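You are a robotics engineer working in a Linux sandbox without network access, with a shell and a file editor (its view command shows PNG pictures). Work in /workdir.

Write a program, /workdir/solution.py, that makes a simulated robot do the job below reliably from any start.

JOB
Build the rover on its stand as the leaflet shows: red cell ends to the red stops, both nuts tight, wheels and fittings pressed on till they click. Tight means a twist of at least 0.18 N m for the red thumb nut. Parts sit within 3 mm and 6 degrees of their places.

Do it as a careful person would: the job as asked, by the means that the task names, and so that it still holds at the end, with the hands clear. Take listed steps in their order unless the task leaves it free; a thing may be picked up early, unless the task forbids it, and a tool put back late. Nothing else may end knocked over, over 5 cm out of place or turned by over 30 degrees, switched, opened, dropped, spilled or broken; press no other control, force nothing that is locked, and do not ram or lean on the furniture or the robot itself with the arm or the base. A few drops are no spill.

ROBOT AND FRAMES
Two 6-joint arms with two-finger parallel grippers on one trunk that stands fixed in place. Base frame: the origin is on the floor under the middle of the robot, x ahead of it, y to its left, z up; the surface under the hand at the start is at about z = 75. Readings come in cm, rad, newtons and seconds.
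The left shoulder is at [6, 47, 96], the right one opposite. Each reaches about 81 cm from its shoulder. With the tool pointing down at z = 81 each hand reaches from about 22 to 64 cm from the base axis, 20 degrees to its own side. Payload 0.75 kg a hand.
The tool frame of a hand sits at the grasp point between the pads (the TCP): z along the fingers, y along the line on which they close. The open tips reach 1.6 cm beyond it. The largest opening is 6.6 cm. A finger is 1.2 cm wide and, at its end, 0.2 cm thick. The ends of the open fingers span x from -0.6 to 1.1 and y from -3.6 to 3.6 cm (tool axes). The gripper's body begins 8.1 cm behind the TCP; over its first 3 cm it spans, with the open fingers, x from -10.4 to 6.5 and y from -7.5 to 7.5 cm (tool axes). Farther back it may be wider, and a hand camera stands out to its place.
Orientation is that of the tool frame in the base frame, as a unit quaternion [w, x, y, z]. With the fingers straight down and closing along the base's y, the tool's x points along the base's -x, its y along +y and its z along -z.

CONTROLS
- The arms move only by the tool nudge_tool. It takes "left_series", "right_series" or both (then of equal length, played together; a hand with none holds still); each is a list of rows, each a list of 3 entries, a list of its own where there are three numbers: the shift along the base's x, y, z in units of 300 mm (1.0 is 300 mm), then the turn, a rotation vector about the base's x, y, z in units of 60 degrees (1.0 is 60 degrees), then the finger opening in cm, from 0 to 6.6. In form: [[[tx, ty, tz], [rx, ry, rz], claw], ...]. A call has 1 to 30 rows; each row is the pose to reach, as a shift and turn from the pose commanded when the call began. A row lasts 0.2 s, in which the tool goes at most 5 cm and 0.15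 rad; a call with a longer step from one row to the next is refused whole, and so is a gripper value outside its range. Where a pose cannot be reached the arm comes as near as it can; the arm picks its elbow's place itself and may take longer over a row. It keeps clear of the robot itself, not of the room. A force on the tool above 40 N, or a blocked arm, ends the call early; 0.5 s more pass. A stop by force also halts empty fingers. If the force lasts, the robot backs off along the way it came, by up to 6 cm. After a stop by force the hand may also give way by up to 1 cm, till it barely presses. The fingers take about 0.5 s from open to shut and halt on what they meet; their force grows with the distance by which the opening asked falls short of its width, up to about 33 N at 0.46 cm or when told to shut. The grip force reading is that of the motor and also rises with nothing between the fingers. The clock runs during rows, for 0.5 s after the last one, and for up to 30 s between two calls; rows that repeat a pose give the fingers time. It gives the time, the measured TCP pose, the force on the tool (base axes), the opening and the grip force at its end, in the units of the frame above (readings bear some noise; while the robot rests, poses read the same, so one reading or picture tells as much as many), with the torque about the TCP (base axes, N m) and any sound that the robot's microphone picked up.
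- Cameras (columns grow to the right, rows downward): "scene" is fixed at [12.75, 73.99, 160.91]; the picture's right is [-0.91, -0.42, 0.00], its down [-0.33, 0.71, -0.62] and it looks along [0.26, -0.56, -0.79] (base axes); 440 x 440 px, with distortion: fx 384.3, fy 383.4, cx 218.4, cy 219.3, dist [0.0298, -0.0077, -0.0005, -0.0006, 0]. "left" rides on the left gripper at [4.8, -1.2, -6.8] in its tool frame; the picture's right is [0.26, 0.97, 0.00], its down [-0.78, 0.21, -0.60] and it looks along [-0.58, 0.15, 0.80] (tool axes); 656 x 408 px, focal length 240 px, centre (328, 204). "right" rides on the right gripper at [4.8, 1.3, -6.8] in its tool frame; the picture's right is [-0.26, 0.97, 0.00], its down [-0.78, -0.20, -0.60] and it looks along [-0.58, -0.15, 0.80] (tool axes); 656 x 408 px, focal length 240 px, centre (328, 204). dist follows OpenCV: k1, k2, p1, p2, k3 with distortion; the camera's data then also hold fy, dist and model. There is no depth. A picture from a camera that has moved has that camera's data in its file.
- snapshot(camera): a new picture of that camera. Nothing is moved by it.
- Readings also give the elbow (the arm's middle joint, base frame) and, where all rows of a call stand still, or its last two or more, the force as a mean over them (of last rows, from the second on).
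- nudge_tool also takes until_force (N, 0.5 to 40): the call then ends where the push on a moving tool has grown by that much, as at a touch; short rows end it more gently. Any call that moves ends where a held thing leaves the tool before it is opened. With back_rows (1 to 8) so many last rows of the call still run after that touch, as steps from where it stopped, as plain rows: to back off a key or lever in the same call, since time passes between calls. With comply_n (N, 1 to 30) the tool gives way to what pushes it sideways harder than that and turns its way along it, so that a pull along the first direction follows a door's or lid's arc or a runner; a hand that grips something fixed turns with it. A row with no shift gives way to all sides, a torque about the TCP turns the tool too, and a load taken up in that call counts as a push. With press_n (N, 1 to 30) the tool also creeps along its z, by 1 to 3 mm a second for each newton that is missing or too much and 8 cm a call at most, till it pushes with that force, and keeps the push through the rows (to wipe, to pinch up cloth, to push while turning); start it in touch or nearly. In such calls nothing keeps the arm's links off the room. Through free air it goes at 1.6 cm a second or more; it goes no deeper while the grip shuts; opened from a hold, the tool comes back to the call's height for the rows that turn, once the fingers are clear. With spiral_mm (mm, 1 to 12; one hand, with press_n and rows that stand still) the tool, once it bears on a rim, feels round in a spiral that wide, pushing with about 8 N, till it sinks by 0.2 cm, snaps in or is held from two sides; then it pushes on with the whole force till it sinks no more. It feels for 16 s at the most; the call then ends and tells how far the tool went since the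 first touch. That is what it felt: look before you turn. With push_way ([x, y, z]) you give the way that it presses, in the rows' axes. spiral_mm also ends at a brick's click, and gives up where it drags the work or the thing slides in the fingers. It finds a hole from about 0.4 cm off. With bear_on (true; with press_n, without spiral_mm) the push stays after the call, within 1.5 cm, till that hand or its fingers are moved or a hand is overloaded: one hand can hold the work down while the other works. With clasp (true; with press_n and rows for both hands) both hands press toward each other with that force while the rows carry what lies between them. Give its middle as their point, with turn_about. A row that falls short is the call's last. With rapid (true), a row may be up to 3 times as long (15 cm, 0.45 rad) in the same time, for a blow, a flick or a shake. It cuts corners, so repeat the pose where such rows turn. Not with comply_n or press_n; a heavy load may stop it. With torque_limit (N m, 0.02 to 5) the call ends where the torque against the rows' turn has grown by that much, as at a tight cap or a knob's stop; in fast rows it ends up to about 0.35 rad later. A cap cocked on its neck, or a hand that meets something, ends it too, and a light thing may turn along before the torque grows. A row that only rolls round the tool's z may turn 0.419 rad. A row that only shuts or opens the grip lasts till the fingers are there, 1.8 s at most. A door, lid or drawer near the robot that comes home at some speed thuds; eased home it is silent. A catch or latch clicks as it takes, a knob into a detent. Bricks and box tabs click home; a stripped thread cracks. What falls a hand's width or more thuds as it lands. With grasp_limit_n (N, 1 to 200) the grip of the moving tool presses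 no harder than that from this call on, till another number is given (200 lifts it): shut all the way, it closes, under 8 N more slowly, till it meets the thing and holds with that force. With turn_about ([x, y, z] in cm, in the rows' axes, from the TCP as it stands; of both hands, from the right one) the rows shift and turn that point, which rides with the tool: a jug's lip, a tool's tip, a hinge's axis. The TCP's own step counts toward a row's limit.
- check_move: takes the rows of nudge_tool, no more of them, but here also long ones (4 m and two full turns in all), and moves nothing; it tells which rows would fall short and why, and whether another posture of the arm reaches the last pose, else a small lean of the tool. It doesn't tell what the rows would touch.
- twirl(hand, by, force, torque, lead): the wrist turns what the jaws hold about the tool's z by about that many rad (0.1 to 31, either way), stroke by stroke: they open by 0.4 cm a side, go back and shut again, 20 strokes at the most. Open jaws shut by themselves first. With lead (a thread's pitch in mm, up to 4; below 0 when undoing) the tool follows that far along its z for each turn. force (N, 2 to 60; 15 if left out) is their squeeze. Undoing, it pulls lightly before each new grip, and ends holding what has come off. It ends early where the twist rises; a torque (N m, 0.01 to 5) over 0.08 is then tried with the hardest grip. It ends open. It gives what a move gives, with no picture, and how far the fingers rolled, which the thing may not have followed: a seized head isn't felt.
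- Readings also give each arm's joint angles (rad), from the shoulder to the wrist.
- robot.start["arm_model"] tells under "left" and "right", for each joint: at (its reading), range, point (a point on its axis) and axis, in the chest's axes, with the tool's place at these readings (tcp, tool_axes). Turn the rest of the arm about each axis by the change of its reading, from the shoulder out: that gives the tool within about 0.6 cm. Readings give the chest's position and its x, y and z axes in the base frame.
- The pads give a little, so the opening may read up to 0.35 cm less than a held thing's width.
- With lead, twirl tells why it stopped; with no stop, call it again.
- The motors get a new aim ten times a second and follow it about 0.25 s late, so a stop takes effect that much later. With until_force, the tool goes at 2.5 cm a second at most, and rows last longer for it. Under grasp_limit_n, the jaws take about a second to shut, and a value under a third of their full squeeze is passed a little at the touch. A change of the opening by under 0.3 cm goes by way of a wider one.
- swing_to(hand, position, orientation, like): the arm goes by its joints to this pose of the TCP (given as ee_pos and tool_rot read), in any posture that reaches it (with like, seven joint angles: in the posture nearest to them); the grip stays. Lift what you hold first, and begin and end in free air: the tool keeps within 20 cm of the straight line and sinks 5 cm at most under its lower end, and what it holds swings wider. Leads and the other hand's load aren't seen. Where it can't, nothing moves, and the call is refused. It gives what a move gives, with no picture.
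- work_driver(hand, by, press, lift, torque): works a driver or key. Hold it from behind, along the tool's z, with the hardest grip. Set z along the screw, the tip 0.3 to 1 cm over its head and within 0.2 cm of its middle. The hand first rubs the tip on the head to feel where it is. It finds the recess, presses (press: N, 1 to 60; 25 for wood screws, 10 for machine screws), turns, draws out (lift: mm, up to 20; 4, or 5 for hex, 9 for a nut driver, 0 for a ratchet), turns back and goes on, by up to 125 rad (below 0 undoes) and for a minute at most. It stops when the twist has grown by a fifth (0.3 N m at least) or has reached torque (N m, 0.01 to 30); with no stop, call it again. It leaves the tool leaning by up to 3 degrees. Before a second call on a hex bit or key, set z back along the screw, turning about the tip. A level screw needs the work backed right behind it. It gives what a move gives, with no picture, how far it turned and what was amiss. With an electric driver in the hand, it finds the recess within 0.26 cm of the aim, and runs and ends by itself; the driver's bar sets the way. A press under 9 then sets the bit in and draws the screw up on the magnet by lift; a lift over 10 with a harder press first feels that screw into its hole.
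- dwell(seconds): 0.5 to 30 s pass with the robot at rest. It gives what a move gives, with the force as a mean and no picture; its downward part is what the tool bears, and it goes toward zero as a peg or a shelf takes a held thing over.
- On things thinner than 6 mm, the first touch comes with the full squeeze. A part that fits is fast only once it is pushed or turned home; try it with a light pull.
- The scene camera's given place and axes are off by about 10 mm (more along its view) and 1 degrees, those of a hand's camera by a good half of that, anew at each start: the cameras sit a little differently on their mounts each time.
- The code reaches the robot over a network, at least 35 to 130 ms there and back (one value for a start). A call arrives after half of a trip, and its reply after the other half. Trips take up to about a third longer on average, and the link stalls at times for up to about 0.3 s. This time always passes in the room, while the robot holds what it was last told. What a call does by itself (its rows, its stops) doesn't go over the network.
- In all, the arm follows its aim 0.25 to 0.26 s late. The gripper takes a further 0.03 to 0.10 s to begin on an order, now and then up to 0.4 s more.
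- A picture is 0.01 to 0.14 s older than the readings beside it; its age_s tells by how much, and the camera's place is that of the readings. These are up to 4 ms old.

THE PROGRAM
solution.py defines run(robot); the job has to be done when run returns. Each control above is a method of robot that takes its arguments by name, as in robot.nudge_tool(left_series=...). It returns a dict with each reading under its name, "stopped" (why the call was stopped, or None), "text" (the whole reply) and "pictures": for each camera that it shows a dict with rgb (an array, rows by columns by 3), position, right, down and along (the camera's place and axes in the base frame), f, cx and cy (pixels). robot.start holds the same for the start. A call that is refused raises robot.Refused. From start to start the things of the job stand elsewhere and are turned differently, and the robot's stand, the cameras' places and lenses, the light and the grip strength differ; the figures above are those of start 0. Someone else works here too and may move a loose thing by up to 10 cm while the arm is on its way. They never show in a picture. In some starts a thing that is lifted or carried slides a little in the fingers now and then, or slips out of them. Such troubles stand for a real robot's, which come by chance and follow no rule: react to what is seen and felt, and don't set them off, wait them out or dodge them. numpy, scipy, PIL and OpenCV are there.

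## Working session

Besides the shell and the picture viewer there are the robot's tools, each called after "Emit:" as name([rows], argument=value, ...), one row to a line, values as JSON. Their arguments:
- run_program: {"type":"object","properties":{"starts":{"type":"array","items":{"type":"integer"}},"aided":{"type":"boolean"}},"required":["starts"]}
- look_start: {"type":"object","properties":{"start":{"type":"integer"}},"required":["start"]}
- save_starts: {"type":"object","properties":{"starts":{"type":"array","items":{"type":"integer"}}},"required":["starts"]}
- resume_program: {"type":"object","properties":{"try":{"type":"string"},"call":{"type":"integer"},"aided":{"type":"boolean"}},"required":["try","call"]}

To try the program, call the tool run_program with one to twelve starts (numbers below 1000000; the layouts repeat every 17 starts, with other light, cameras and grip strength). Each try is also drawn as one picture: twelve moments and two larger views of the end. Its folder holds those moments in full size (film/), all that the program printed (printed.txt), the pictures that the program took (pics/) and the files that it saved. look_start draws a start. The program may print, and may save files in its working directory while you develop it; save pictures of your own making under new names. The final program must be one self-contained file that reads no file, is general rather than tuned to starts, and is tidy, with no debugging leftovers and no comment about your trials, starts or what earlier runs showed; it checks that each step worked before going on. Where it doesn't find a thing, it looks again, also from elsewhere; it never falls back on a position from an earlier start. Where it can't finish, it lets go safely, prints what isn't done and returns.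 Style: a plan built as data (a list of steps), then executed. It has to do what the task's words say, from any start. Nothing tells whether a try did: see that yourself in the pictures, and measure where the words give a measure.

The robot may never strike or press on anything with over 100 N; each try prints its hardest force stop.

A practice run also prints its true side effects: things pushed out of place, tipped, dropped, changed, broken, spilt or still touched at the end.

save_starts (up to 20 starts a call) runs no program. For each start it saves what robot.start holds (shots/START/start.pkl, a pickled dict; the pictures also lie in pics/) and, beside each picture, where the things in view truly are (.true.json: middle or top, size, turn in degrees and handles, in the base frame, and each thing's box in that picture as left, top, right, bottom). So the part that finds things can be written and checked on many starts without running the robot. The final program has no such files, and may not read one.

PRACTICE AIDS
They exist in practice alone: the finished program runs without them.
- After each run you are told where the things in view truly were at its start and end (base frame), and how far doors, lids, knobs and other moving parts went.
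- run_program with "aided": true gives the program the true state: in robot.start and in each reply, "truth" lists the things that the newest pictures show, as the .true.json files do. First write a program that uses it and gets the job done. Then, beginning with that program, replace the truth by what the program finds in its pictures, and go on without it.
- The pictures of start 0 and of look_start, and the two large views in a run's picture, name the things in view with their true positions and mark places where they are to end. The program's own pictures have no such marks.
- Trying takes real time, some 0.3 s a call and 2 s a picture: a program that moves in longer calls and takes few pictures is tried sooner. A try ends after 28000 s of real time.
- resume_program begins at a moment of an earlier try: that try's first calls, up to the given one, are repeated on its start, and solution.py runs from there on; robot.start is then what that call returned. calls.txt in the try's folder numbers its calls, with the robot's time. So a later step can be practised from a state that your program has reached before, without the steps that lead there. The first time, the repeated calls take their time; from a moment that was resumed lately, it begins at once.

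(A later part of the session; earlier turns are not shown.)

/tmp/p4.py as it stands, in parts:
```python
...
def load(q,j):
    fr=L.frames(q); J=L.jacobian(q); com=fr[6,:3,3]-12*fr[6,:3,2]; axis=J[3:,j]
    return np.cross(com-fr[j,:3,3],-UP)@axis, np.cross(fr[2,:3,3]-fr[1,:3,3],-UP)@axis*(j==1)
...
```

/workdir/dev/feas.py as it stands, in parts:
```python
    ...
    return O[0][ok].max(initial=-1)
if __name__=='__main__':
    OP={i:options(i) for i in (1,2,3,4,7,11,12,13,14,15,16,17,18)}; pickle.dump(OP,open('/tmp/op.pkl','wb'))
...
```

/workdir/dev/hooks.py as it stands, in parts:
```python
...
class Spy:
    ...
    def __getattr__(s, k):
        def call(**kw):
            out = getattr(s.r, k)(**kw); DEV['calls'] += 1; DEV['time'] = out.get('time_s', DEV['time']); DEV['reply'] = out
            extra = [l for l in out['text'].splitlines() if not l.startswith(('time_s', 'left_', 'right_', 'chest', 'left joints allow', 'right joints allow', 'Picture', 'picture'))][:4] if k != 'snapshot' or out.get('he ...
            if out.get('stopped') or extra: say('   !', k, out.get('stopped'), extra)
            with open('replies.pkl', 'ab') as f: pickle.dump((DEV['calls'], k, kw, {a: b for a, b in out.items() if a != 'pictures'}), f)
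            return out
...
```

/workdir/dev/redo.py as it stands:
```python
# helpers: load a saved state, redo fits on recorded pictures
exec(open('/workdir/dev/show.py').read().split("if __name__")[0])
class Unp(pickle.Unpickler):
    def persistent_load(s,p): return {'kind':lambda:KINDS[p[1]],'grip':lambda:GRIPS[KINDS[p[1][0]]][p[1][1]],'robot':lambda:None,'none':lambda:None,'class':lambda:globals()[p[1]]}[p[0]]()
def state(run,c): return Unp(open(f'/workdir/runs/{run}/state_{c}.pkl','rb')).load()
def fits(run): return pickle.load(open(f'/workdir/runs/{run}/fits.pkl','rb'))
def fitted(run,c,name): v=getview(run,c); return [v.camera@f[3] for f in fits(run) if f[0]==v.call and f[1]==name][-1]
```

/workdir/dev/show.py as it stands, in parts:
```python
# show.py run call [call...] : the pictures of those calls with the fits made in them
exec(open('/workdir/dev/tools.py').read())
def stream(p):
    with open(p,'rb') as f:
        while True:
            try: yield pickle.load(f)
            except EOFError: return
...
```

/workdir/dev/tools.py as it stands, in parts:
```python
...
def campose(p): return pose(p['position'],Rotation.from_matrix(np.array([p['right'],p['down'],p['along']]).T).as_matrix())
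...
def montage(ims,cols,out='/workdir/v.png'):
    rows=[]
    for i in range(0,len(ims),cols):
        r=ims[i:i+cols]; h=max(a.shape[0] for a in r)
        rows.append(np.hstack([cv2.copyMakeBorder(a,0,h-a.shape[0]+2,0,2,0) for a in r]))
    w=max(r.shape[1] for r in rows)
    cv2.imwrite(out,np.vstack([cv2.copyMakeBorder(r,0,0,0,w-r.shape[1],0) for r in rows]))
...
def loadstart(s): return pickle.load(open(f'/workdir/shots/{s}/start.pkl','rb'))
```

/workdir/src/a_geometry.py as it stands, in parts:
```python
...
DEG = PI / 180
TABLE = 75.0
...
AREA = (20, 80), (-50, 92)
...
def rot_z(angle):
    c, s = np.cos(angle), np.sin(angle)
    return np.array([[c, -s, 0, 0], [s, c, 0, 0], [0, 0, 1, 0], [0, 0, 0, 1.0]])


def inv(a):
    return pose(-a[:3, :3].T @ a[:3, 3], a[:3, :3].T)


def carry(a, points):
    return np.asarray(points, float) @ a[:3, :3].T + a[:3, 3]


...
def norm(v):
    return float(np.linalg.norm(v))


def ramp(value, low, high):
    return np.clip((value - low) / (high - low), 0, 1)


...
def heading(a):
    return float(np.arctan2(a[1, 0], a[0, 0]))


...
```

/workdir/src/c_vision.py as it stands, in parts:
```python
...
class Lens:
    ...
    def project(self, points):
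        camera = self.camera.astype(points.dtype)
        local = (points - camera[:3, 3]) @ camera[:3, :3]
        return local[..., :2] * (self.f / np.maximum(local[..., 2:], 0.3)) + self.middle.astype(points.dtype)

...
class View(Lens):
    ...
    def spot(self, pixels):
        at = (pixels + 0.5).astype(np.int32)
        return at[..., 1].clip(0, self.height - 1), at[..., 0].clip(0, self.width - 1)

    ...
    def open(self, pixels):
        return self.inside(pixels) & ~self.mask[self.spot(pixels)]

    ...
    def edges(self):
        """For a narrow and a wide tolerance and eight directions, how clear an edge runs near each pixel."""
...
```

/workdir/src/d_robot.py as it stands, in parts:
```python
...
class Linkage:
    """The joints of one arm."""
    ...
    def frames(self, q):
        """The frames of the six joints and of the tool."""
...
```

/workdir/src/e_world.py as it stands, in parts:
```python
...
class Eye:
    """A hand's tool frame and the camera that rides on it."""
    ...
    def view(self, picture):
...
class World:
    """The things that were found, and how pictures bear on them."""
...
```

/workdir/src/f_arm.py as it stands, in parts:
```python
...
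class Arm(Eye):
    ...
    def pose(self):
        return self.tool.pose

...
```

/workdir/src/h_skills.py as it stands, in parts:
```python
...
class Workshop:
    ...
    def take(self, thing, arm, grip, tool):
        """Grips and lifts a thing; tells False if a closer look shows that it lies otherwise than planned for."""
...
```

```bash
cd /workdir; grep -v "settled\|see .* True\|roll" runs/027_start2/log.txt | cut -c1-170 | head -120
```

```text
[813 0s] STATE front left wheel
[813 0s] route wheel [55.25  1.01 78.32] left grip 5 lean 37 relay None
[821 1282s]   jaws left (0,) gap 5.88
[831 1294s]   bore [-0.06  0.08  0.02] [ 0.   0.1 -0. ] F [ 2.4 -3.  -2.1] gap 5.88
[832 1294s]   misfit 0.93 0.04 0.1 off seat [ 0.04 -0.01  0.93] [ 0.1 -0.1 -0. ]
[833 1295s]   bore [ 0.04  0.18 -0.06] [0.3 0.  0.2] F [ 1.4 -4.  -1.8] gap 5.88
[834 1295s]   misfit 0.64 0.12 0.3 off seat [-0.05 -0.11  0.64] [ 0.1 -0.3  0. ]
[835 1297s]   bore [ 0.04  0.06 -0.06] [0.2 0.  0.1] F [ 1.6 -3.7 -2.3] gap 5.88
[836 1297s]   misfit 0.15 0.11 0.2 off seat [-0.04 -0.11  0.15] [ 0.  -0.2  0. ]
[836 1297s] enter (0, 0) True
[837 1298s]   bore [ 0.07  0.1  -0.09] [0.3 0.  0.1] F [ 1.9 -4.3 -3.4] gap 5.88
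[838 1299s]    ! nudge_tool None ['heard: snap']
[838 1299s]   bore [ 0.09  0.07 -0.07] [-0.1  0.1 -0.1] F [ 3.  -3.5 -2.7] gap 5.88
[838 1299s] press_home True
[840 1300s]   jaws left (6.6,) gap 6.61
[842 1302s]   misfit -0.13 0.15 0.4 off seat [-0.07 -0.14 -0.13] [ 0.3 -0.2 -0. ]
[842 1302s] DONE front left wheel off seat [-0.   -0.03 -0.05] [ 0. -0.  0.]
[842 1302s] STATE front right wheel
[842 1302s] route wheel [55.58 -5.75 78.2 ] right grip 30 lean 34 relay [44.27 -0.63 78.33]
[851 1324s]   jaws right (0,) gap 2.12
[857 1335s]   jaws right (3.2,) gap 3.18
[858 1336s] route wheel [42.39 -0.58 78.57] left grip 31 lean 22 relay None
[870 1355s]   jaws left (0,) gap 2.05
[879 1368s]   bore [-0.16 -0.32 -0.02] [-0.2 -0.  -0.3] F [-3.1  4.1  1.9] gap 2.05
[880 1368s]   misfit 1.15 0.18 0.6 off seat [ 0.01 -0.18  1.15] [-0.2 -0.5  0. ]
[882 1369s] enter (0, 0) False
[889 1376s]   bore [-0.08 -0.26 -0.09] [-0.  -0.  -0.2] F [-2.4  3.4  0.2] gap 2.05
[890 1376s]   misfit 1.12 0.17 0.5 off seat [-0.13 -0.11  1.12] [-0.3 -0.4 -0. ]
[891 1378s]   bore [-0.08 -0.24 -0.16] [-0.  -0.1 -0.2] F [-1.2  2.1 -0.8] gap 2.05
[892 1378s]   misfit 0.69 0.18 0.6 off seat [-0.18 -0.09  0.69] [-0.1 -0.5  0. ]
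[893 1379s]   bore [-0.04 -0.16 -0.15] [-0.2 -0.  -0. ] F [-2.5  2.6  0.5] gap 2.05
[894 1379s]   misfit 0.22 0.17 0.2 off seat [-0.13 -0.11  0.22] [ 0.2 -0.2 -0. ]
[894 1379s] enter (0, 0) True
[895 1380s]   bore [-0.1  -0.27 -0.12] [-0.2  0.1 -0.3] F [-3.4  4.8  2.9] gap 2.05
[896 1382s]    ! nudge_tool None ['heard: snap']
[896 1382s]   bore [-0.11 -0.29 -0.15] [-0.   0.1  0.1] F [-4.1  4.2  4.5] gap 2.05
[896 1382s] press_home True
[898 1384s]   jaws left (3.2,) gap 3.19
[900 1385s]   misfit 0.10 0.23 0.6 off seat [-0.19 -0.16  0.1 ] [ 0.6 -0.2 -0. ]
[900 1385s] DONE front right wheel off seat [-0.01 -0.06  0.05] [0.2 0.  0. ]
[900 1385s] STATE rear left wheel
[900 1385s] route wheel [ 55.62 -12.49  78.3 ] right grip 30 lean 21 relay [44.27 -0.63 78.33]
[908 1401s]   jaws right (0,) gap 2.06
[916 1417s]   jaws right (3.2,) gap 3.18
[917 1418s] route wheel [42.46 -0.6  78.05] left grip 31 lean 21 relay None
[925 1433s]   jaws left (0,) gap 2.06
[936 1446s]   bore [ 0.01  0.15 -0.01] [-0.   0.1 -0.1] F [ 3.6 -5.3 -1.9] gap 2.06
[937 1446s]   misfit 0.97 0.08 0.3 off seat [ 0.05 -0.05  0.97] [-0.3 -0.1  0. ]
[938 1447s]   bore [0.11 0.16 0.  ] [-0.2  0.1 -0.1] F [ 3.6 -3.5 -2.3] gap 2.06
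[939 1447s]   misfit 0.65 0.18 0.4 off seat [ 0.09 -0.14  0.65] [-0.4 -0.1  0. ]
[940 1449s]   bore [ 0.1   0.18 -0.01] [-0.2  0.1 -0.2] F [ 3.9 -4.1 -1.4] gap 2.06
[941 1449s]   misfit 0.28 0.17 0.1 off seat [ 0.1  -0.14  0.28] [-0.   0.1  0. ]
[941 1449s] enter (0, 0) True
[942 1450s]   bore [ 0.13  0.36 -0.03] [-0.1 -0.   0.1] F [ 3.9 -5.  -1.7] gap 2.06
[943 1452s]   bore [ 0.14  0.45 -0.05] [0.1 0.1 0.1] F [ 4.3 -5.6 -2.2] gap 2.06
[944 1453s]   bore [ 0.16  0.54 -0.05] [0.1 0.1 0.3] F [ 4.7 -5.7 -2. ] gap 2.06
[945 1454s]   bore [ 0.15  0.55 -0.12] [0.2 0.2 0.3] F [ 6.  -6.8 -2.9] gap 2.06
[946 1456s]    ! nudge_tool None ['heard: snap']
[946 1456s]   bore [ 0.14  0.53 -0.14] [0.3 0.2 0.3] F [ 5.3 -6.7 -3.5] gap 2.06
[946 1456s] press_home True
[948 1457s]   jaws left (3.2,) gap 3.17
[950 1459s]   see deck False q0.56 sh0.59 n237 d [0. 0. 0.] [0. 0. 0.]
[950 1459s]   misfit 0.00 0.17 0.5 off seat [-0.05 -0.18  0.  ] [ 0.5 -0.1 -0. ]
[950 1459s] DONE rear left wheel off seat [ 0.   -0.03 -0.  ] [ 0.1 -0.   0. ]
[950 1459s] STATE rear right wheel
[950 1459s] route wheel [ 55.63 -19.28  78.23] right grip 0 lean 9 relay [44.27 -0.63 78.33]
[960 1478s]   jaws right (0,) gap 5.8
[967 1494s]   jaws right (6.6,) gap 6.62
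[968 1495s] route wheel [42.57 -0.5  77.96] left grip 0 lean 18 relay None
[973 1509s]   see wheel False q0.01 sh1.00 n144 d [0. 0. 0.] [0. 0. 0.]
[973 1509s] relocate wheel True [38.73 -0.95 76.58]
[973 1509s] route wheel [38.73 -0.95 76.58] left grip 15 lean 43 relay None
[976 1516s]    ! nudge_tool None ["left hand out of reach, approached as far as the arm can: row 2 (row 2: the arm would meet the robot's body; short by 1.2 cm and 0.0 ra
[978 1517s]    ! nudge_tool None ["left hand out of reach, approached as far as the arm can: row 2 (row 2: the arm would meet the robot's body; short by 1.4 cm and 0.0 ra
[979 1518s]    ! nudge_tool None ["left hand out of reach, approached as far as the arm can: row 2 (row 2: the arm would meet the robot's body; short by 0.6 cm and 0.0 ra
[980 1519s]    ! nudge_tool None ["left hand out of reach, approached as far as the arm can: row 2 (row 2: the arm would meet the robot's body; short by 0.3 cm and 0.0 ra
[981 1520s]    ! nudge_tool None ["left hand out of reach, approached as far as the arm can: row 2 (row 2: the arm would meet the robot's body; short by 0.3 cm and 0.0 ra
[982 1521s]    ! nudge_tool None ["left hand out of reach, approached as far as the arm can: row 3 (row 3: the arm would meet the robot's body; short by 1.6 cm and 0.017 
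[983 1522s]    ! nudge_tool None ["left hand out of reach, approached as far as the arm can: row 3 (row 3: the arm would meet the robot's body; short by 1.4 cm and 0.017 
[984 1523s]    ! nudge_tool None ["left hand out of reach, approached as far as the arm can: row 2 (row 2: the arm would meet the robot's body; short by 0.4 cm and 0.017 
[985 1524s]    ! nudge_tool None ["left hand out of reach, approached as far as the arm can: row 2 (row 2: the arm would meet the robot's body; short by 0.6 cm and 0.017 
[986 1525s]    ! nudge_tool None ["left hand out of reach, approached as far as the arm can: row 3 (row 3: the arm would meet the robot's body; short by 0.9 cm and 0.017 
[987 1527s]    ! nudge_tool None ["left hand out of reach, approached as far as the arm can: row 3 (row 3: the arm would meet the robot's body; short by 1.3 cm and 0.035 
[988 1528s]    ! nudge_tool None ["left hand out of reach, approached as far as the arm can: row 3 (row 3: the arm would meet the robot's body; short by 0.7 cm and 0.017 
[989 1529s]    ! nudge_tool None ["left hand out of reach, approached as far as the arm can: row 3 (row 3: the arm would meet the robot's body; short by 0.7 cm and 0.035 
[990 1530s]    ! nudge_tool None ["left hand out of reach, approached as far as the arm can: row 4 (row 4: the arm would meet the robot's body; short by 1.3 cm and 0.052 
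[991 1532s]    ! nudge_tool None ["left hand out of reach, approached as far as the arm can: row 6 (row 6: the arm would meet the robot's body; short by 0.3 cm and 0.017 
[992 1534s]    ! nudge_tool None ["left hand out of reach, approached as far as the arm can: row 4 (row 4: the arm would meet the robot's body; short by 0.9 cm and 0.035 
[993 1535s]    ! nudge_tool None ["left hand out of reach, approached as far as the arm can: row 6 (row 6: the arm would meet the robot's body; short by 1.3 cm and 0.07 r
[994 1538s]    ! nudge_tool None ["left hand out of reach, approached as far as the arm can: row 8 (row 8: the arm would meet the robot's body; short by 1.0 cm and 0.07 r
[995 1540s]    ! nudge_tool None ["left hand out of reach, approached as far as the arm can: row 10 (row 10: the arm would meet the robot's body; short by 1.0 cm and 0.07
[996 1543s]    ! nudge_tool None ["left hand out of reach, approached as far as the arm can: row 10 (row 10: the arm would meet the robot's body; short by 1.0 cm and 0.07
[997 1545s]    ! nudge_tool None ["left hand out of reach, approached as far as the arm can: row 9 (row 9: the arm would meet the robot's body; short by 0.5 cm and 0.035 
[1000 1554s]    ! nudge_tool None ["left hand out of reach, approached as far as the arm can: row 8 (row 8: the arm would meet the robot's body; short by 1.6 cm and 0.035
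[1001 1555s]    ! nudge_tool None ["left hand out of reach, approached as far as the arm can: row 3 (row 3: the arm would meet the robot's body; short by 1.3 cm and 0.035
[1002 1556s]    ! nudge_tool None ["left hand out of reach, approached as far as the arm can: row 5 (row 5: the arm would meet the robot's body; short by 0.8 cm and 0.035
[1003 1557s]    ! nudge_tool None ["left hand out of reach, approached as far as the arm can: row 1 (row 1: the arm would meet the robot's body; short by 1.2 cm and 0.122
[1004 1558s]   jaws left (0,) gap 0.01
[1005 1560s]   jaws left (6.6,) gap 6.6
[1006 1560s]    ! nudge_tool None ["left hand out of reach, approached as far as the arm can: row 1 (row 1: the arm would meet the robot's body; short by 2.6 cm and 0.122
[1006 1560s] Traceback (most recent call last):
  File "solution.py", line 2080, in run
    b.mount(seat); say('DONE', seat.name, rel(b, seat, thing))
    ~~~~~~~^^^^^^
  File "solution.py", line 1969, in mount
    arm = self.fetch(seat, thing)
  File "solution.py", line 1856, in fetch
    if self.take(thing, arm, grip, tool):
       ~~~~~~~~~^^^^^^^^^^^^^^^^^^^^^^^^
  File "solution.py", line 1687, in take
    raise Trouble(f"the fingers missed the {kind.name}")
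<run_path>.Trouble: the fingers missed the wheel

[1006 1560s] Traceback (most recent call last):
  File "solution.py", line 2080, in run
    b.mount(seat); say('DONE', seat.name, rel(b, seat, thing))
    ~~~~~~~^^^^^^
  File "solution.py", line 1969, in mount
    arm = self.fetch(seat, thing)
  File "solution.py", line 1856, in fetch
```

```bash
cd /workdir
cat > /tmp/a.py <<'E'
exec(open('/workdir/dev/redo.py').read())
L=Linkage('left')
for c,k,kw,out in stream('/workdir/runs/027_start2/replies.pkl'):
    if c in (976,978,985,995,1003):
        q=np.delete(out['left_joint angles'],2); F=L.frames(q)
        print(c,'tcp',out['left_ee_pos'],'wrist',F[3][:3,3],'elbow',F[2][:3,3],'z',F[6][:3,2],'x',F[6][:3,0],'y',F[6][:3,1]); 
    if c==976: print([l for l in out['text'].splitlines() if 'reach' in l or 'allow' in l], list(out.keys()))
E
python /tmp/a.py; python dev/show.py 027_start2 965 973 975 950
```

```text
976 tcp [33.11, -1.67, 82.13] wrist [19.62  0.64 96.66] elbow [ 12.84  23.71 114.6 ] z [ 0.67 -0.11 -0.73] x [ 0.73 -0.07  0.68] y [-0.13 -0.99  0.04]
["left hand out of reach, approached as far as the arm can: row 2 (row 2: the arm would meet the robot's body; short by 1.2 cm and 0.0 rad)", "left joints allow a turn about the tool's z of: [0.0, 0.0]"] ['stopped', 'text', 'time_s', 'left_ee_pos', 'left_tool_rot', 'left_contact_force', 'left_torque', 'left_finger_gap', 'left_grasp_force', 'left_joint angles', 'left_elbow', 'left hand out of reach, approached as far as the arm can', 'right_ee_pos', 'right_tool_rot', 'right_contact_force', 'right_torque', 'right_finger_gap', 'right_grasp_force', 'right_joint angles', 'right_elbow', "left joints allow a turn about the tool's z of", 'chest position', 'chest axes']
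978 tcp [33.13, -1.69, 82.14] wrist [19.63  0.61 96.71] elbow [ 12.84  23.71 114.6 ] z [ 0.67 -0.12 -0.73] x [ 0.73 -0.07  0.68] y [-0.13 -0.99  0.04]
985 tcp [32.31, 0.54, 82.0] wrist [19.15  0.89 97.04] elbow [ 12.56  23.98 115.04] z [ 0.66 -0.02 -0.75] x [ 0.75 -0.08  0.66] y [-0.07 -1.   -0.04]
995 tcp [34.0, 9.16, 84.56] wrist [18.74  1.1  94.57] elbow [ 12.62  23.15 113.97] z [ 0.76  0.41 -0.5 ] x [ 0.59 -0.14  0.79] y [ 0.25 -0.9  -0.34]
1003 tcp [19.04, 22.67, 84.36] wrist [ 15.61  19.38 103.77] elbow [  8.78  39.02 125.39] z [ 0.17  0.16 -0.97] x [ 0.97 -0.21  0.14] y [-0.18 -0.96 -0.2 ]
```

View /workdir/v.png

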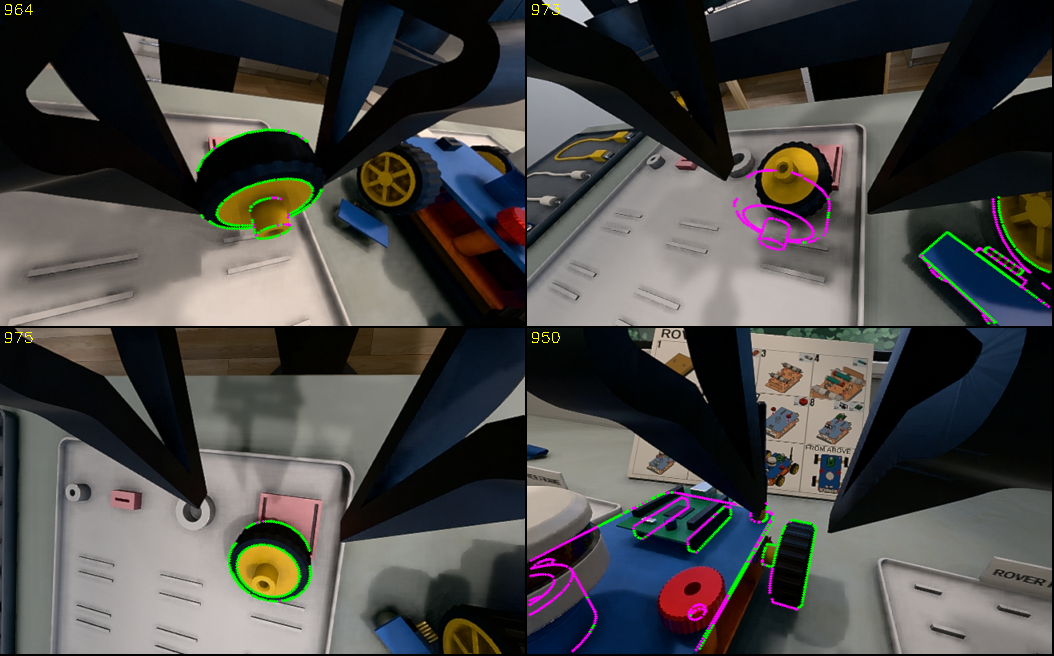

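```bash
cd /workdir; cat > dev/lay.py <<'E'
exec(open('/workdir/dev/tools.py').read())
def scene_ortho(n,z=75,ppc=3.0):
    p=loadstart(n)['pictures']['scene']; cam=campose(p)
    Yg,Xg=np.meshgrid(np.arange(95,-55,-1/ppc),np.arange(90,15,-1/ppc))
    P=np.stack([Xg,Yg,np.full_like(Xg,z)],-1).reshape(-1,3); loc=carry(inv(cam),P)
    K=np.array([[p['f'],0,p['cx']],[0,p.get('fy',p['f']),p['cy']],[0,0,1]])
    px=cv2.projectPoints(loc,np.zeros(3),np.zeros(3),K,np.array(p.get('dist',[0]*5),float))[0].reshape(*Xg.shape,2).astype(np.float32)
    im=cv2.remap(p['rgb'],px[...,0],px[...,1],cv2.INTER_LINEAR)[:,:,::-1].copy()
    for sy in (47,-47): cv2.circle(im,(int((95-sy)*ppc),int((90-6)*ppc)),int(60*ppc),(0,255,255),1)
    cv2.putText(im,str(n),(3,14),0,0.5,(0,0,255),2); return im
if __name__=='__main__': montage([scene_ortho(n) for n in range(17)],4)
E
python dev/lay.py
```

```text
(no output)
```

View /workdir/v.png

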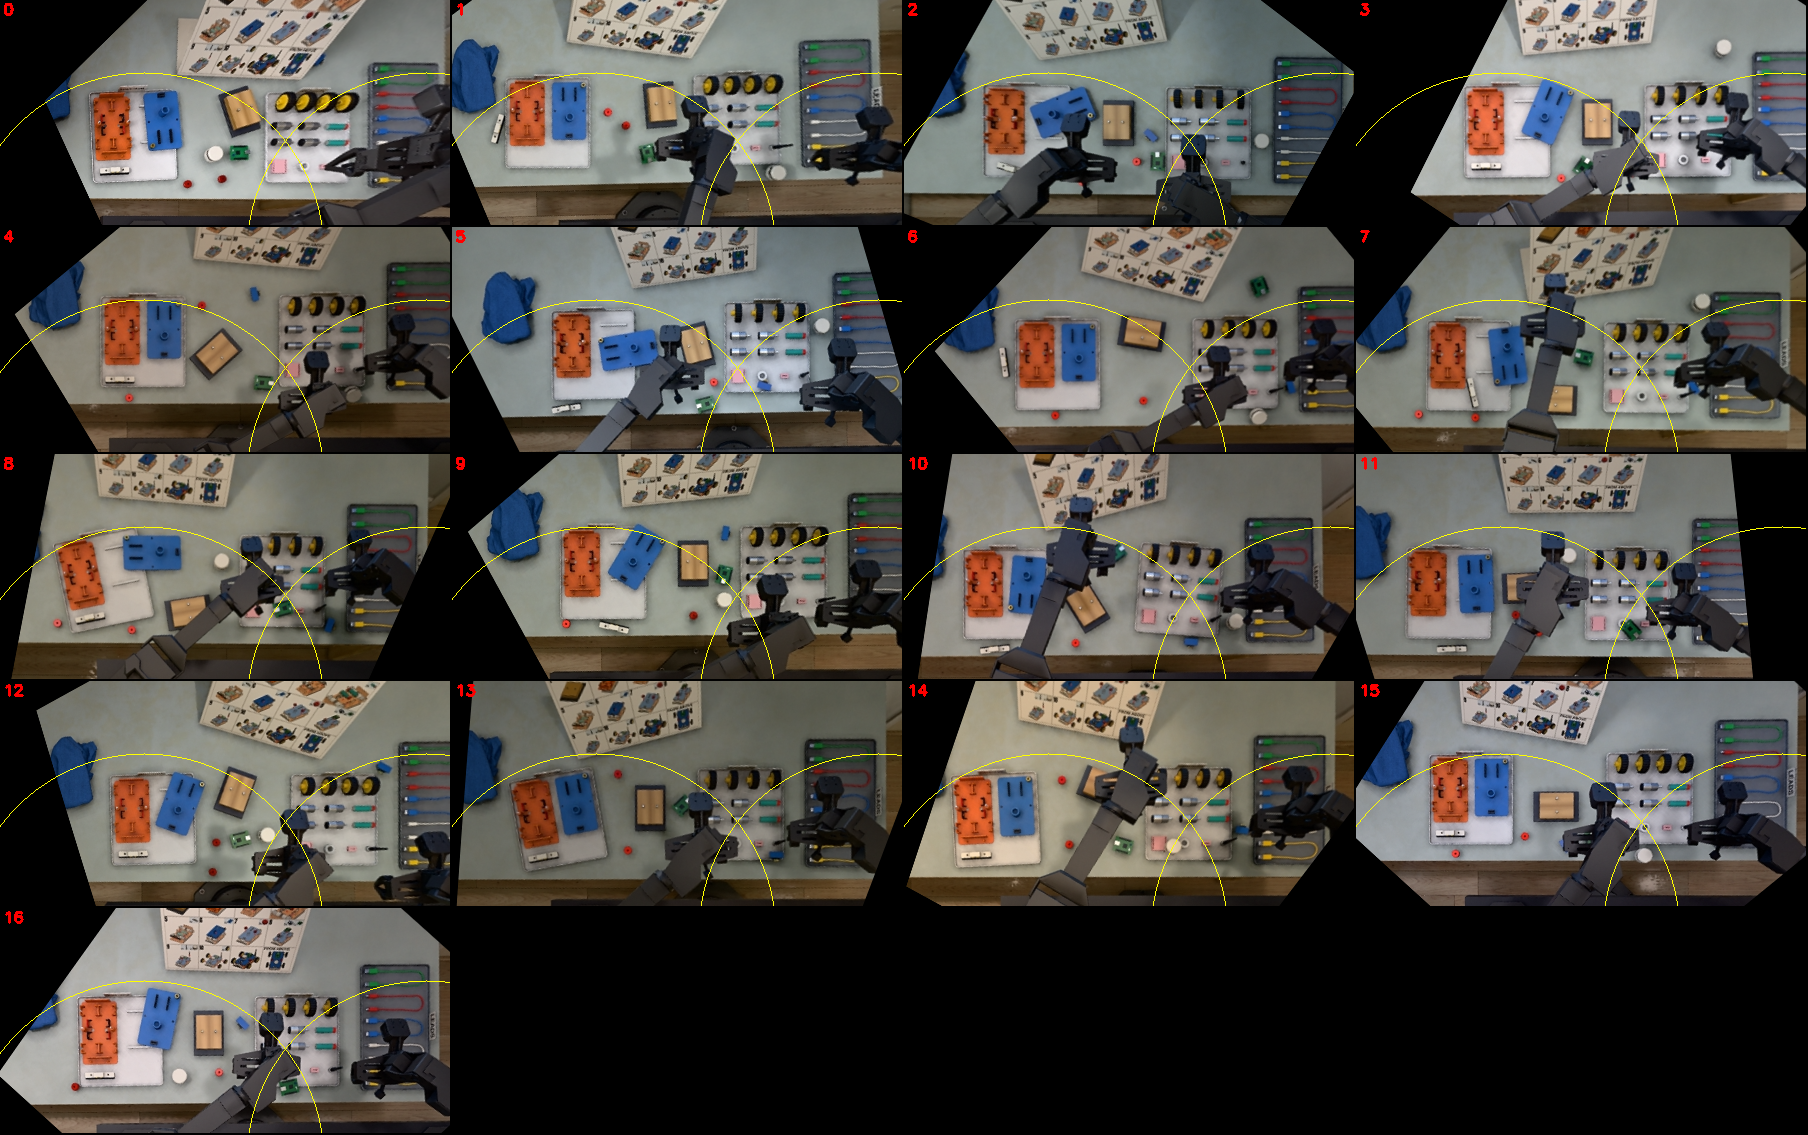

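```bash
cd /workdir; ls -d runs/*/ | tr '\n' ' '; echo; ls runs/*/views.pkl | tr '\n' ' '; echo; ls dev dev/sv; grep -c "out of reach" runs/0[12]*/log.txt | tr '\n' ' '; cat dev/stub.py; sed -n 1,200p dev/sim.py | cut -c1-230 | head -70
```

```text
runs/002_start2/ runs/003_start2/ runs/005_start2/ runs/006_start2/ runs/007_start2/ runs/007_start3/ runs/007_start4/ runs/008_start0/ runs/008_start1/ runs/008_start10/ runs/008_start11/ runs/008_start12/ runs/008_start2/ runs/008_start3/ runs/008_start5/ runs/008_start6/ runs/008_start7/ runs/008_start8/ runs/008_start9/ runs/009_start2/ runs/010_start17/ runs/010_start18/ runs/010_start20/ runs/010_start21/ runs/010_start22/ runs/010_start23/ runs/010_start24/ runs/010_start25/ runs/010_start27/ runs/010_start28/ runs/010_start31/ runs/010_start33/ runs/011_start2/ runs/012_start2/ runs/013_start2/ runs/014_start2/ runs/015_start2/ runs/016_start2/ runs/017_start2/ runs/017_start3/ runs/018_start2/ runs/019_start2/ runs/020_start2/ runs/021_start2/ runs/022_start2/ runs/023_start2/ runs/024_start2/ runs/025_start2/ runs/026_start2/ runs/027_start2/ 
runs/011_start2/views.pkl runs/012_start2/views.pkl runs/013_start2/views.pkl runs/014_start2/views.pkl runs/015_start2/views.pkl runs/016_start2/views.pkl runs/019_start2/views.pkl runs/020_start2/views.pkl runs/021_start2/views.pkl runs/022_start2/views.pkl runs/023_start2/views.pkl runs/025_start2/views.pkl runs/026_start2/views.pkl runs/027_start2/views.pkl 
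dev:
antenna.pkl
armerr.py
base0.py
board.pkl
build.py
bumper.pkl
cell.pkl
chassis.pkl
crop.py
deck.pkl
dry.py
feas.py
feas2.py
fing.py
geo.py
hooks.py
lay.py
lidar.pkl
m2.py
m3.py
m4.py
m5.py
m_chassis.py
m_parts.py
m_small.py
mont.py
motor.pkl
nut.pkl
oracle_q.py
play.py
redo.py
reh.py
rstub.py
sensor.pkl
show.py
sim.py
stand.pkl
stub.py
survey_test.py
sv
sv.py
t1.py
t2.py
t3.py
t4.py
tools.py
wheel.pkl
zoom.py

dev/sv:
sv17.pkl
sv18.pkl
sv20.pkl
sv21.pkl
sv22.pkl
sv23.pkl
sv24.pkl
sv25.pkl
sv27.pkl
sv28.pkl
sv31.pkl
sv33.pkl
runs/011_start2/log.txt:1 runs/012_start2/log.txt:0 runs/013_start2/log.txt:0 runs/014_start2/log.txt:0 runs/015_start2/log.txt:0 runs/016_start2/log.txt:0 runs/017_start2/log.txt:0 runs/017_start3/log.txt:0 runs/018_start2/log.txt:0 runs/019_start2/log.txt:0 runs/020_start2/log.txt:0 runs/021_start2/log.txt:0 runs/022_start2/log.txt:0 runs/023_start2/log.txt:0 runs/024_start2/log.txt:0 runs/025_start2/log.txt:0 runs/026_start2/log.txt:0 runs/027_start2/log.txt:26 # kinematic stand-in with perfect sight, for catching slips in the code and the planning
import runpy,sys,os,pickle,numpy as np,time
os.makedirs('/tmp/stub',exist_ok=True); os.chdir('/tmp/stub')
G={'__name__':'sol'}; exec(compile(open('/workdir/solution.py').read(),'solution.py','exec'),G); globals().update({k:v for k,v in G.items() if k[:2]!='__'})
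class Robot:
    class Refused(Exception): pass
    def __init__(s,n):
        s.start=pickle.load(open(f'/workdir/shots/{n}/start.pkl','rb')); s.r={k:v for k,v in s.start.items()}; s.r['text']=''; s.r['stopped']=None; s.n=0; s.rows=0; s.pics=0
        s.T={k:Linkage(k).tool(np.delete(s.r[k+'_joint angles'],2)) for k in ('left','right')}
    def nudge_tool(s,**kw):
        for side in s.T:
            rows=kw.get(side+'_series')
            if not rows: continue
            assert len(rows)<=30; last=s.T[side]
            for p,w,c in rows:
                T=moved(s.T[side],np.r_[np.array(p)*30,np.array(w)*PI/3]); d=step_between(last,T); assert norm(d[:3])<=5 and (norm(d[3:])<=.15 or norm(d[:3])<1e-6 and norm(d[3:])<.419),d; last=T
            s.T[side]=T; q=Linkage(side).joints(T); s.r[side+'_joint angles']=list(np.insert(q,2,0)); s.r[side+'_ee_pos']=list(T[:3,3])
            s.r[side+'_finger_gap']=c if c>0 else s.width
            s.r['time_s']+=len(rows)*.2+.6
        return dict(s.r)
    def snapshot(s,camera): s.pics+=1; return dict(s.r)
    def __getattr__(s,k): return lambda **kw: dict(s.r)
Arm.PLAY=Arm.PLAY_PER_CM=np.zeros(6); Arm.SAG=np.zeros(6); Arm.STIFFNESS=np.ones(6)*1e9
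class V: pass
_e=exposure; G['exposure']=lambda v,*a:(0,0,0) if isinstance(v,V) else _e(v,*a); Workshop.linked=lambda s:True
def snap(s): s.robot.snapshot(camera=s.side); return V()
Arm.snapshot=snap; Eye.calibrate=lambda s,v:1; World.observe=lambda *a,**k:True; World.check_ends=lambda *a:None; World.discover=lambda *a:None
_take=Workshop.take
def take(s,thing,arm,grip,tool): R.width=grip.width-.1; return _take(s,thing,arm,grip,tool)
Workshop.take=take
_roll=Builder.roll; twist=[0]
def roll(s,arm,axis,hold,a,b,push=None):
    _roll(s,arm,axis,hold,a,b,push); twist[0]+=(a-b) if push else 0; arm.torque=np.array([0,0,.3 if twist[0]>37 else .05])
Builder.roll=roll
_screw=Builder.screw
def screw(s,*a): twist[0]=0; return _screw(s,*a)
Builder.screw=screw
_survey=Workshop.survey
def survey(s):
    s.seek=lambda k:None; _survey(s); del s.seek
    for name,where,credit in LAYOUT:
        k=[k for k in KIT if k.name==name][0]; t=Thing(s.world.filter,k); t.local=where; t.credit=credit; s.world.things.append(t)
    for k in KIT:
        for t in sorted(s.world.of(k),key=lambda t:-t.credit)[k.count:]: s.world.things.remove(t)
Workshop.survey=survey
for n in map(int,sys.argv[1:]):
    LAYOUT=pickle.load(open(f'/workdir/dev/sv/sv{n}.pkl','rb'))[0]; R=Robot(n); t=time.time(); G['run'](R); print(n,'sim %.0fs pics %d cpu %.0fs'%(R.r['time_s'],R.pics,time.time()-t))
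# stand-in with drawn pictures and simple holding; usage: sim.py start [event=call ...]
import sys,os,pickle,numpy as np,time
N=int(sys.argv[1]); os.makedirs(f'/tmp/sim{N}',exist_ok=True); os.chdir(f'/tmp/sim{N}')
G={'__name__':'sol'}; exec(compile(open('/workdir/solution.py').read(),'solution.py','exec'),G); globals().update({k:v for k,v in G.items() if k[:2]!='__'})
COL=dict(orange=(205,90,35),red=(200,35,30),blue=(35,95,190),teal=(25,125,112),green=(25,105,50),yellow=(205,160,30),wood=(190,140,80),black=(15,15,17),slate=(50,50,58),white=(215,212,200),metal=(190,190,195),steel=(100,105,115),f
class Robot:
    class Refused(Exception): pass
    def __init__(s,n):
        s.start=pickle.load(open(f'/workdir/shots/{n}/start.pkl','rb')); s.r={k:v for k,v in s.start.items()}; s.r['text']=''; s.r['stopped']=None; s.pics=0; s.n=0
        s.T={k:Linkage(k).tool(np.delete(s.r[k+'_joint angles'],2)) for k in ('left','right')}; s.rng=np.random.default_rng(n)
        s.off={k:s.rng.normal(size=6)*1.3*DEG for k in s.T}; s.held={k:None for k in s.T}; s.mount={}; s.nom={}
        for k in s.T:
            p=s.start['pictures'][k]; s.nom[k]=inv(s.T[k])@camera_of(p); s.mount[k]=moved(inv(s.T[k])@pose(p['position'],Rotation.from_matrix(np.array([p['right'],p['down'],p['along']]).T).as_matrix()),s.rng.normal(size=6)*[.2,.2,
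        kinds={k.name:k for k in G.values() if isinstance(k,Kind)}; s.things=[]
        for k in kinds.values():
            for name,where,credit in sorted([t for t in pickle.load(open(f'/workdir/dev/sv/sv{n}.pkl','rb'))[0] if t[0]==k.name],key=lambda t:-t[2])[:k.count]: s.things.append([k,s.lay(k,where)])
        s.events={int(a.split('=')[1]):a.split('=')[0] for a in sys.argv[2:]}; s.due=None
    def lay(s,k,where,floor=None):
        rest=max(k.rests,key=lambda r:r[2,:3]@where[2,:3]); m=carry(where,k.middle)
        out=pose(m,turn_onto(where[:3,:3]@rest[2,:3],UP)@where[:3,:3]); out[2,3]=TABLE+(k.raised if floor is None else floor)+carry(rest,k.middle)[2]
        return out@pose(-k.middle)
    def true(s,side): L=Linkage(side); return L.tool(L.joints(s.T[side])+s.off[side])
    def nudge_tool(s,**kw):
        s.n+=1; s.r['stopped']=None; s.due=s.events.get(s.n,s.due)
        for side in s.T:
            rows=kw.get(side+'_series')
            if not rows: continue
            assert len(rows)<=30; last=s.T[side]
            for p,w,c in rows:
                T=moved(s.T[side],np.r_[np.array(p)*30,np.array(w)*PI/3]); d=step_between(last,T); assert norm(d[:3])<=5 and (norm(d[3:])<=.15 or norm(d[:3])<1e-6 and norm(d[3:])<.419),d; last=T
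            q=Linkage(side).joints(T)
            if norm(Linkage(side).tool(q)[:3,3]-T[:3,3])>.05: print('  out of reach',s.n)
            far=norm((T-s.T[side])[:3,3])>8
            s.T[side]=T; s.r[side+'_joint angles']=list(np.insert(q,2,0)); s.r[side+'_ee_pos']=list(T[:3,3]); tool=s.true(side); h=s.held[side]
            if h: h[0][1]=tool@h[1]
            if h and s.due=='drop' and far:
                k=h[0][0]; h[0][1]=s.lay(k,pose((36,30+s.rng.uniform(-3,3),75))@rot_z(s.rng.uniform(0,6))@k.rests[s.rng.integers(len(k.rests))],0); s.held[side]=h=None; s.due=None; s.r['stopped']='the thing left the fingers'; prin
            if h and s.due=='slide' and far: h[1]=pose(TIP)@rot_y(.15)@shift(z=.2)@pose(-TIP)@h[1]; h[0][1]=tool@h[1]; s.due=None; print('  slid',h[0][0].name)
            if not h and s.due=='move' and far:
                t=min(s.things,key=lambda t:norm(carry(t[1],t[0].middle)-T[:3,3])); t[1]=s.lay(t[0],pose((36,28,0))@rot_z(1)@pose(-t[1][:3,3]*[1,1,0])@t[1]); s.due=None; print('  moved',t[0].name)
            if h and c>h[2]+.1: s.held[side]=h=None
            if not h and c<s.r[side+'_finger_gap']-.1:
                for t in s.things:
                    P=carry(inv(tool)@t[1],t[0].points); P=P[(np.abs(P[:,0]-.28)<.6)&(P[:,2]<1.6)&(P[:,2]>.3)&(np.abs(P[:,1])<s.r[side+'_finger_gap']/2+.05)]
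                    if len(P)>1 and np.ptp(P[:,1])>c and (not h or len(P)>h[3]): h=[t,inv(tool)@t[1],np.ptp(P[:,1]),len(P)]
                s.held[side]=h
            s.r[side+'_finger_gap']=h[2]-.05 if h else c
            s.r['time_s']+=len(rows)*.2+.6
        return dict(s.r)
    def snapshot(s,camera):
        s.pics+=1; tool=s.true(camera); L=Lens(tool@s.mount[camera],240.2,(328,204),(408,656)); eye=L.camera[:3,3]; gap=s.r[camera+'_finger_gap']
        rays=L.rays(np.stack(np.meshgrid(np.arange(656),np.arange(408)),-1)); depth=np.full((408,656),1e9); im=np.zeros((408,656,3),np.float32)+(135,138,128)
        for so in [x for k,w in s.things for x in placed(k.solids,w)]+placed(fingers(gap)+knuckles(gap),tool):
            z=(so.corners-eye)@L.camera[:3,2]
            if z.max()<.5: continue
            px=L.project(so.corners); lo=np.clip(px.min(0),0,(656,408)).astype(int); hi=np.clip(px.max(0)+2,0,(656,408)).astype(int); sl=np.s_[lo[1]:hi[1],lo[0]:hi[0]]
            if (hi<=lo).any(): continue
            d,i,nrm=cast([so],eye,rays[sl].reshape(-1,3)); d=d.reshape(depth[sl].shape); m=d<depth[sl]; depth[sl][m]=d[m]
            im[sl][m]=np.outer(.72+.28*nrm[m.ravel()]@unit([-.4,.5,1]),COL[so.material])
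        im=cv2.GaussianBlur(im,(0,0),.8)+s.rng.normal(size=im.shape)*1.5
        C=s.T[camera]@s.nom[camera]; return dict(text='taken',stopped=None,pictures={camera:dict(rgb=im.clip(0,255).astype(np.uint8),f=240.2,cx=328,cy=204,position=C[:3,3],right=C[:3,0],down=C[:3,1],along=C[:3,2])})
    def __getattr__(s,k): return lambda **kw: dict(s.r)
Arm.PLAY=Arm.PLAY_PER_CM=np.zeros(6); Arm.SAG=np.zeros(6); Arm.STIFFNESS=np.ones(6)*1e9
R=Robot(N); t=time.time(); G['run'](R); print(N,'sim %.0fs pics %d cpu %.0fs'%(R.r['time_s'],R.pics,time.time()-t))
```

```bash
cd /workdir; cat dev/sv.py | cut -c1-260; ls runs/010_start17 | head; ls runs/010_start17/pics | head -30 | tr '\n' ' '; python - <<'E'
import pickle
d=pickle.load(open('/workdir/dev/sv/sv17.pkl','rb')); print(len(d),[type(x) for x in d],len(d[1]) if len(d)>1 else '')
E
```

```text
exec(open('/workdir/dev/fing.py').read().split("if __name__")[0])
fd=dict(z0=1.6,xa=-.22,xb=.79,xc=-1.87,xd=1.68,i0=0,i1=0.45,t0=.1,t1=2.2)
def blockers(g):
    return fingers(fd,g,(1.6,-4.5))+[box((-3.4,2.2),(s*(g/2+.5),s*(g/2+3)),(-7,-4.5),'black') for s in (1,-1)]
L6=pickle.load(open('/workdir/runs/006_start2/log.pkl','rb'))
MT={}
for side in Ms:
    vs=[View(l[3]['pictures'][side],Ms[side]) for l in L6 if l[1]==side][::3]
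    f=fit(vs,fingers(fd,6.6),np.eye(4),spread([.35,.3,.6],.4),others=roots(fd,6.6),rounds=4); MT[side]=inv(f.pose)@Ms[side]
def sview(i):
    n,side,r,s=L6[i]; p=s['pictures'][side]; T=q2T(r[side+'_ee_pos'],r[side+'_tool_rot'])
    v=View(p,T@MT[side]); v.blockers=placed(blockers(6.6),T); v.tool=T; return v
def at(x,y,z,yaw): return shift(x,y,z)@rot_z(yaw*DEG)
calls.txt
film
film.png
log.pkl
pics
printed.txt
solution.py
000_left.json 000_left.png 000_right.json 000_right.png 000_scene.json 000_scene.png 002_right.json 002_right.png 004_right.json 004_right.png 006_right.json 006_right.png 010_left.json 010_left.png 012_left.json 012_left.png 014_left.json 014_left.png 017_left.json 017_left.png 019_left.json 019_left.png 021_left.json 021_left.png 3 [<class 'list'>, <class 'list'>, <class 'list'>] 521
```

```bash
cd /workdir; cat dev/survey_test.py | cut -c1-260; python - <<'E'
import pickle
d=pickle.load(open('/workdir/dev/sv/sv17.pkl','rb')); print(d[2][0] if d[2] else None, len(d[2]))
E
cat dev/t1.py
```

```text
exec(open('/workdir/dev/tools.py').read())
STARTS=[17,18,20,21,22,23,24,25,27,28,31,33]
NAMES={'build stand':'stand','orange chassis':'chassis','blue deck':'deck','gear motor':'motor','teal cell':'cell','rover wheel':'wheel','red thumb nut':'nut','white bumper':'bumper'}
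def truth(s):
    T={}
    for f in glob.glob(f'/workdir/shots/{s}/pics/*.true.json')+glob.glob(f'/workdir/shots/{s-17}/pics/*.true.json'):
        for t in json.load(open(f))['things']: T[(t['name'],tuple(np.round(np.array(t['centre'][:2])/1.5)))]=t
    return list(T.values())
def survey(s):
    W=World(); W.log=[]; st=loadstart(s); eyes={k:Eye(W.filter,k,st) for k in ('left','right')}; L=pickle.load(open(f'/workdir/runs/010_start{s}/log.pkl','rb')); views=[]
    for n,(side,r,p) in enumerate(L):
        e=eyes[side]; e.take(r); v=e.view(p); e.calibrate(v)
        for t in list(W.things):
            ok=W.observe(e,v,t)
            if ok is not None: W.log.append((t.kind.name+'*',W.last[1],W.last[0],ok))
        for k in KIT: W.discover(e,v,k,[0])
        e.aim(v); views.append(v); W.log.append(n)
    return W,views
if __name__=='__main__':
    for s in map(int,sys.argv[1:]):
        t0=time.time(); W,views=survey(s); T=truth(s); out=[]
        for k in KIT:
            row=[]
            for t in W.of(k):
                c=[np.array(x['centre']) for x in T if NAMES.get(x['name'])==k.name]
                err=min(norm(x-t.middle) for x in c) if c else None
                row.append('%.1f'%t.credit+('/e%.1f'%err if err is not None and err<3 else '@%.0f,%.0f,%.1f'%tuple(t.middle)))
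            out.append(k.name[:3]+('' if len(row)==k.count else '!!')+' '+' '.join(row))
        print(s,'%.0fs'%(time.time()-t0),'; '.join(out))
        Q={}
        for l in W.log:
            if not isinstance(l,int): Q.setdefault(l[0].strip('*'),[]).append(l[1])
        pickle.dump(([(t.kind.name,t.pose,t.credit) for t in W.things],[(l if isinstance(l,int) else (l[0],l[1],l[2].pose,l[2].score)) for l in W.log],[v.camera for v in views]),open(f'/tmp/sv{s}.pkl','wb'))
        if len(sys.argv)==2:
            for l in W.log:
                if isinstance(l,int): print(' <view',l)
                elif l[1]>0.35: print('%s %.2f%s'%(l[0],l[1],'' if l[0][-1]=='*' else '@%.0f,%.0f'%tuple(l[2].pose[:2,3])),end=', ')
[[ 8.19396620e-02  8.66374076e-01  4.92627498e-01  2.92322507e+01]
 [ 9.96456155e-01 -6.17934921e-02 -5.70674617e-02 -1.70907396e+01]
 [-1.90005960e-02  4.95557791e-01 -8.68367119e-01  1.07344959e+02]
 [ 0.00000000e+00  0.00000000e+00  0.00000000e+00  1.00000000e+00]] 9
def run(robot):
    b = begin(robot)
    try:
        if RESUME is None:
            DEV['quiet'] = True; b.survey(); DEV['quiet'] = False; things(b)
        done = sum(t.fitted for t in b.world.things)
        for seat in PLAN[done:LAST]:
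            save_state(b, seat.name); thing = b.choose(seat)
            b.mount(seat); say('DONE', seat.name, rel(b, seat, thing))
        save_state(b, 'end')
        seat = PLAN[9]; thing = b.choose(seat); arm = b.fetch(seat, thing); b.approach(arm, seat); save_state(b, 'nut near')
    except Exception:
        say(traceback.format_exc()[-900:])
    finish()
LAST = 9
```

```bash
cd /workdir; cat > src/e_zchart.py <<'E'


class Chart:
    """The table from above, in cells of 1 cm: where it is bare, and where the leaflet's easel stands."""

    CELLS = np.stack(np.meshgrid(np.arange(*AREA[0]), np.arange(*AREA[1]), TABLE, indexing="ij"), -1)[:, :, 0]

    def __init__(self):
        self.bare, self.paper = np.zeros(self.CELLS.shape[:2], bool), np.zeros(self.CELLS.shape[:2])
        self.easel = np.zeros((0, 3))

    def cell(self, points):
        at = np.rint(points[..., :2] - self.CELLS[0, 0, :2]).astype(int).clip(0, np.array(self.bare.shape) - 1)
        return at[..., 0], at[..., 1]

    def add(self, view):
        pixels, offsets = view.project(self.CELLS), self.CELLS - view.camera[:3, 3]
        spots, distance = view.spot(pixels), np.linalg.norm(offsets, axis=2)
        seen = view.open(pixels) & (offsets @ view.camera[:3, 2] > 3)
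        colours = view.soft[spots]
        pale = (colours.min(2) > 0.75 * colours.max(2)) & (colours.max(2) > 70)
        calm = cv2.blur(view.edges[0].max(0), (5, 5))[spots] < 0.12
        self.bare |= seen & pale & calm & (distance < 42)
        warmth = (colours[..., 0] - colours[..., 1]) / (colours.max(2) + 20)
        self.paper += seen * np.where(pale & calm & (warmth < 0.01), -1, ramp(warmth, 0.01, 0.04)) * ramp(distance, 70, 30)

    def find_easel(self):
        """Puts points on the sheet whose foot has paper behind it and none before or beside it."""
        paper, best = np.tanh(self.paper), (-np.inf, None)
        along, across = (a.ravel() for a in np.meshgrid(np.arange(-23.5, 24), np.arange(-3.5, 5)))
        inside = np.where((np.abs(along) < 20.5) & (across > 0), 1, -1)
        feet = self.CELLS[(self.CELLS[..., 0] > 58) & (np.abs(self.CELLS[..., 1] - 20) < 25)]
        for yaw in np.arange(-28, 29, 2) * DEG:
            scores = paper[self.cell(feet[:, None] + carry(rot_z(yaw), np.c_[across, along, 0 * along]))] @ inside
            best = max(best, (scores.max(), pose(feet[scores.argmax()]) @ rot_z(yaw)), key=lambda entry: entry[0])
        self.easel = carry(best[1], [(0.25 * z - 1, y, z) for z in range(32) for y in range(-22, 23)])
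        return best
E
cat > dev/ch.py <<'E'
exec(open('/workdir/dev/tools.py').read())
def chart(s):
    st=loadstart(s); W=World(); eyes={k:Eye(W.filter,k,st) for k in ('left','right')}; L=pickle.load(open(f'/workdir/runs/010_start{s}/log.pkl','rb')); C=Chart()
    cams=pickle.load(open(f'/workdir/dev/sv/sv{s}.pkl','rb'))[2]
    for (side,r,p),cam in zip(L,cams):
        e=eyes[side]; e.take(r); v=e.view(p); v.camera=cam; C.add(v)
    return C
def picture(C,marks=()):
    im=np.zeros(C.bare.shape+(3,),np.uint8); im[...,1]=C.bare*110; im[...,2]=np.clip(np.tanh(C.paper),0,1)*255
    im[C.cell(C.easel[:45]+[1,0,0])]=(255,255,0)
    for m in marks: im[C.cell(m)]=(255,255,255)
    return cv2.resize(im[::-1,::-1],None,fx=3,fy=3,interpolation=cv2.INTER_NEAREST)
if __name__=='__main__':
    ims=[]
    for s in [17,18,20,21,22,23,24,25,27,28,31,33]:
        C=chart(s); b=C.find_easel(); print(s-17,'%.0f'%b[0],b[1][:2,3],'%.0f'%(heading(b[1])/DEG),end='; '); im=picture(C); cv2.putText(im,str(s-17),(3,14),0,0.5,(255,255,255),1); ims.append(im)
        pickle.dump(C.__dict__,open(f'/workdir/dev/sv/chart{s}.pkl','wb'))
    montage(ims,4)
E
python dev/ch.py
```

```text
0 194 [65. 17.] 0; 1 245 [72. 38.] -8; 3 297 [70. 19.] 4; 4 234 [74.  7.] -2; 5 242 [73. 15.] 8; 6 253 [68. 13.] -8; 7 294 [67. 19.] 8; 8 188 [68. 29.] -4; 10 239 [70. 25.] 14; 11 280 [69. 23.] 0; 14 258 [69. 34.] -8; 16 299 [67. 15.] 0; 
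```

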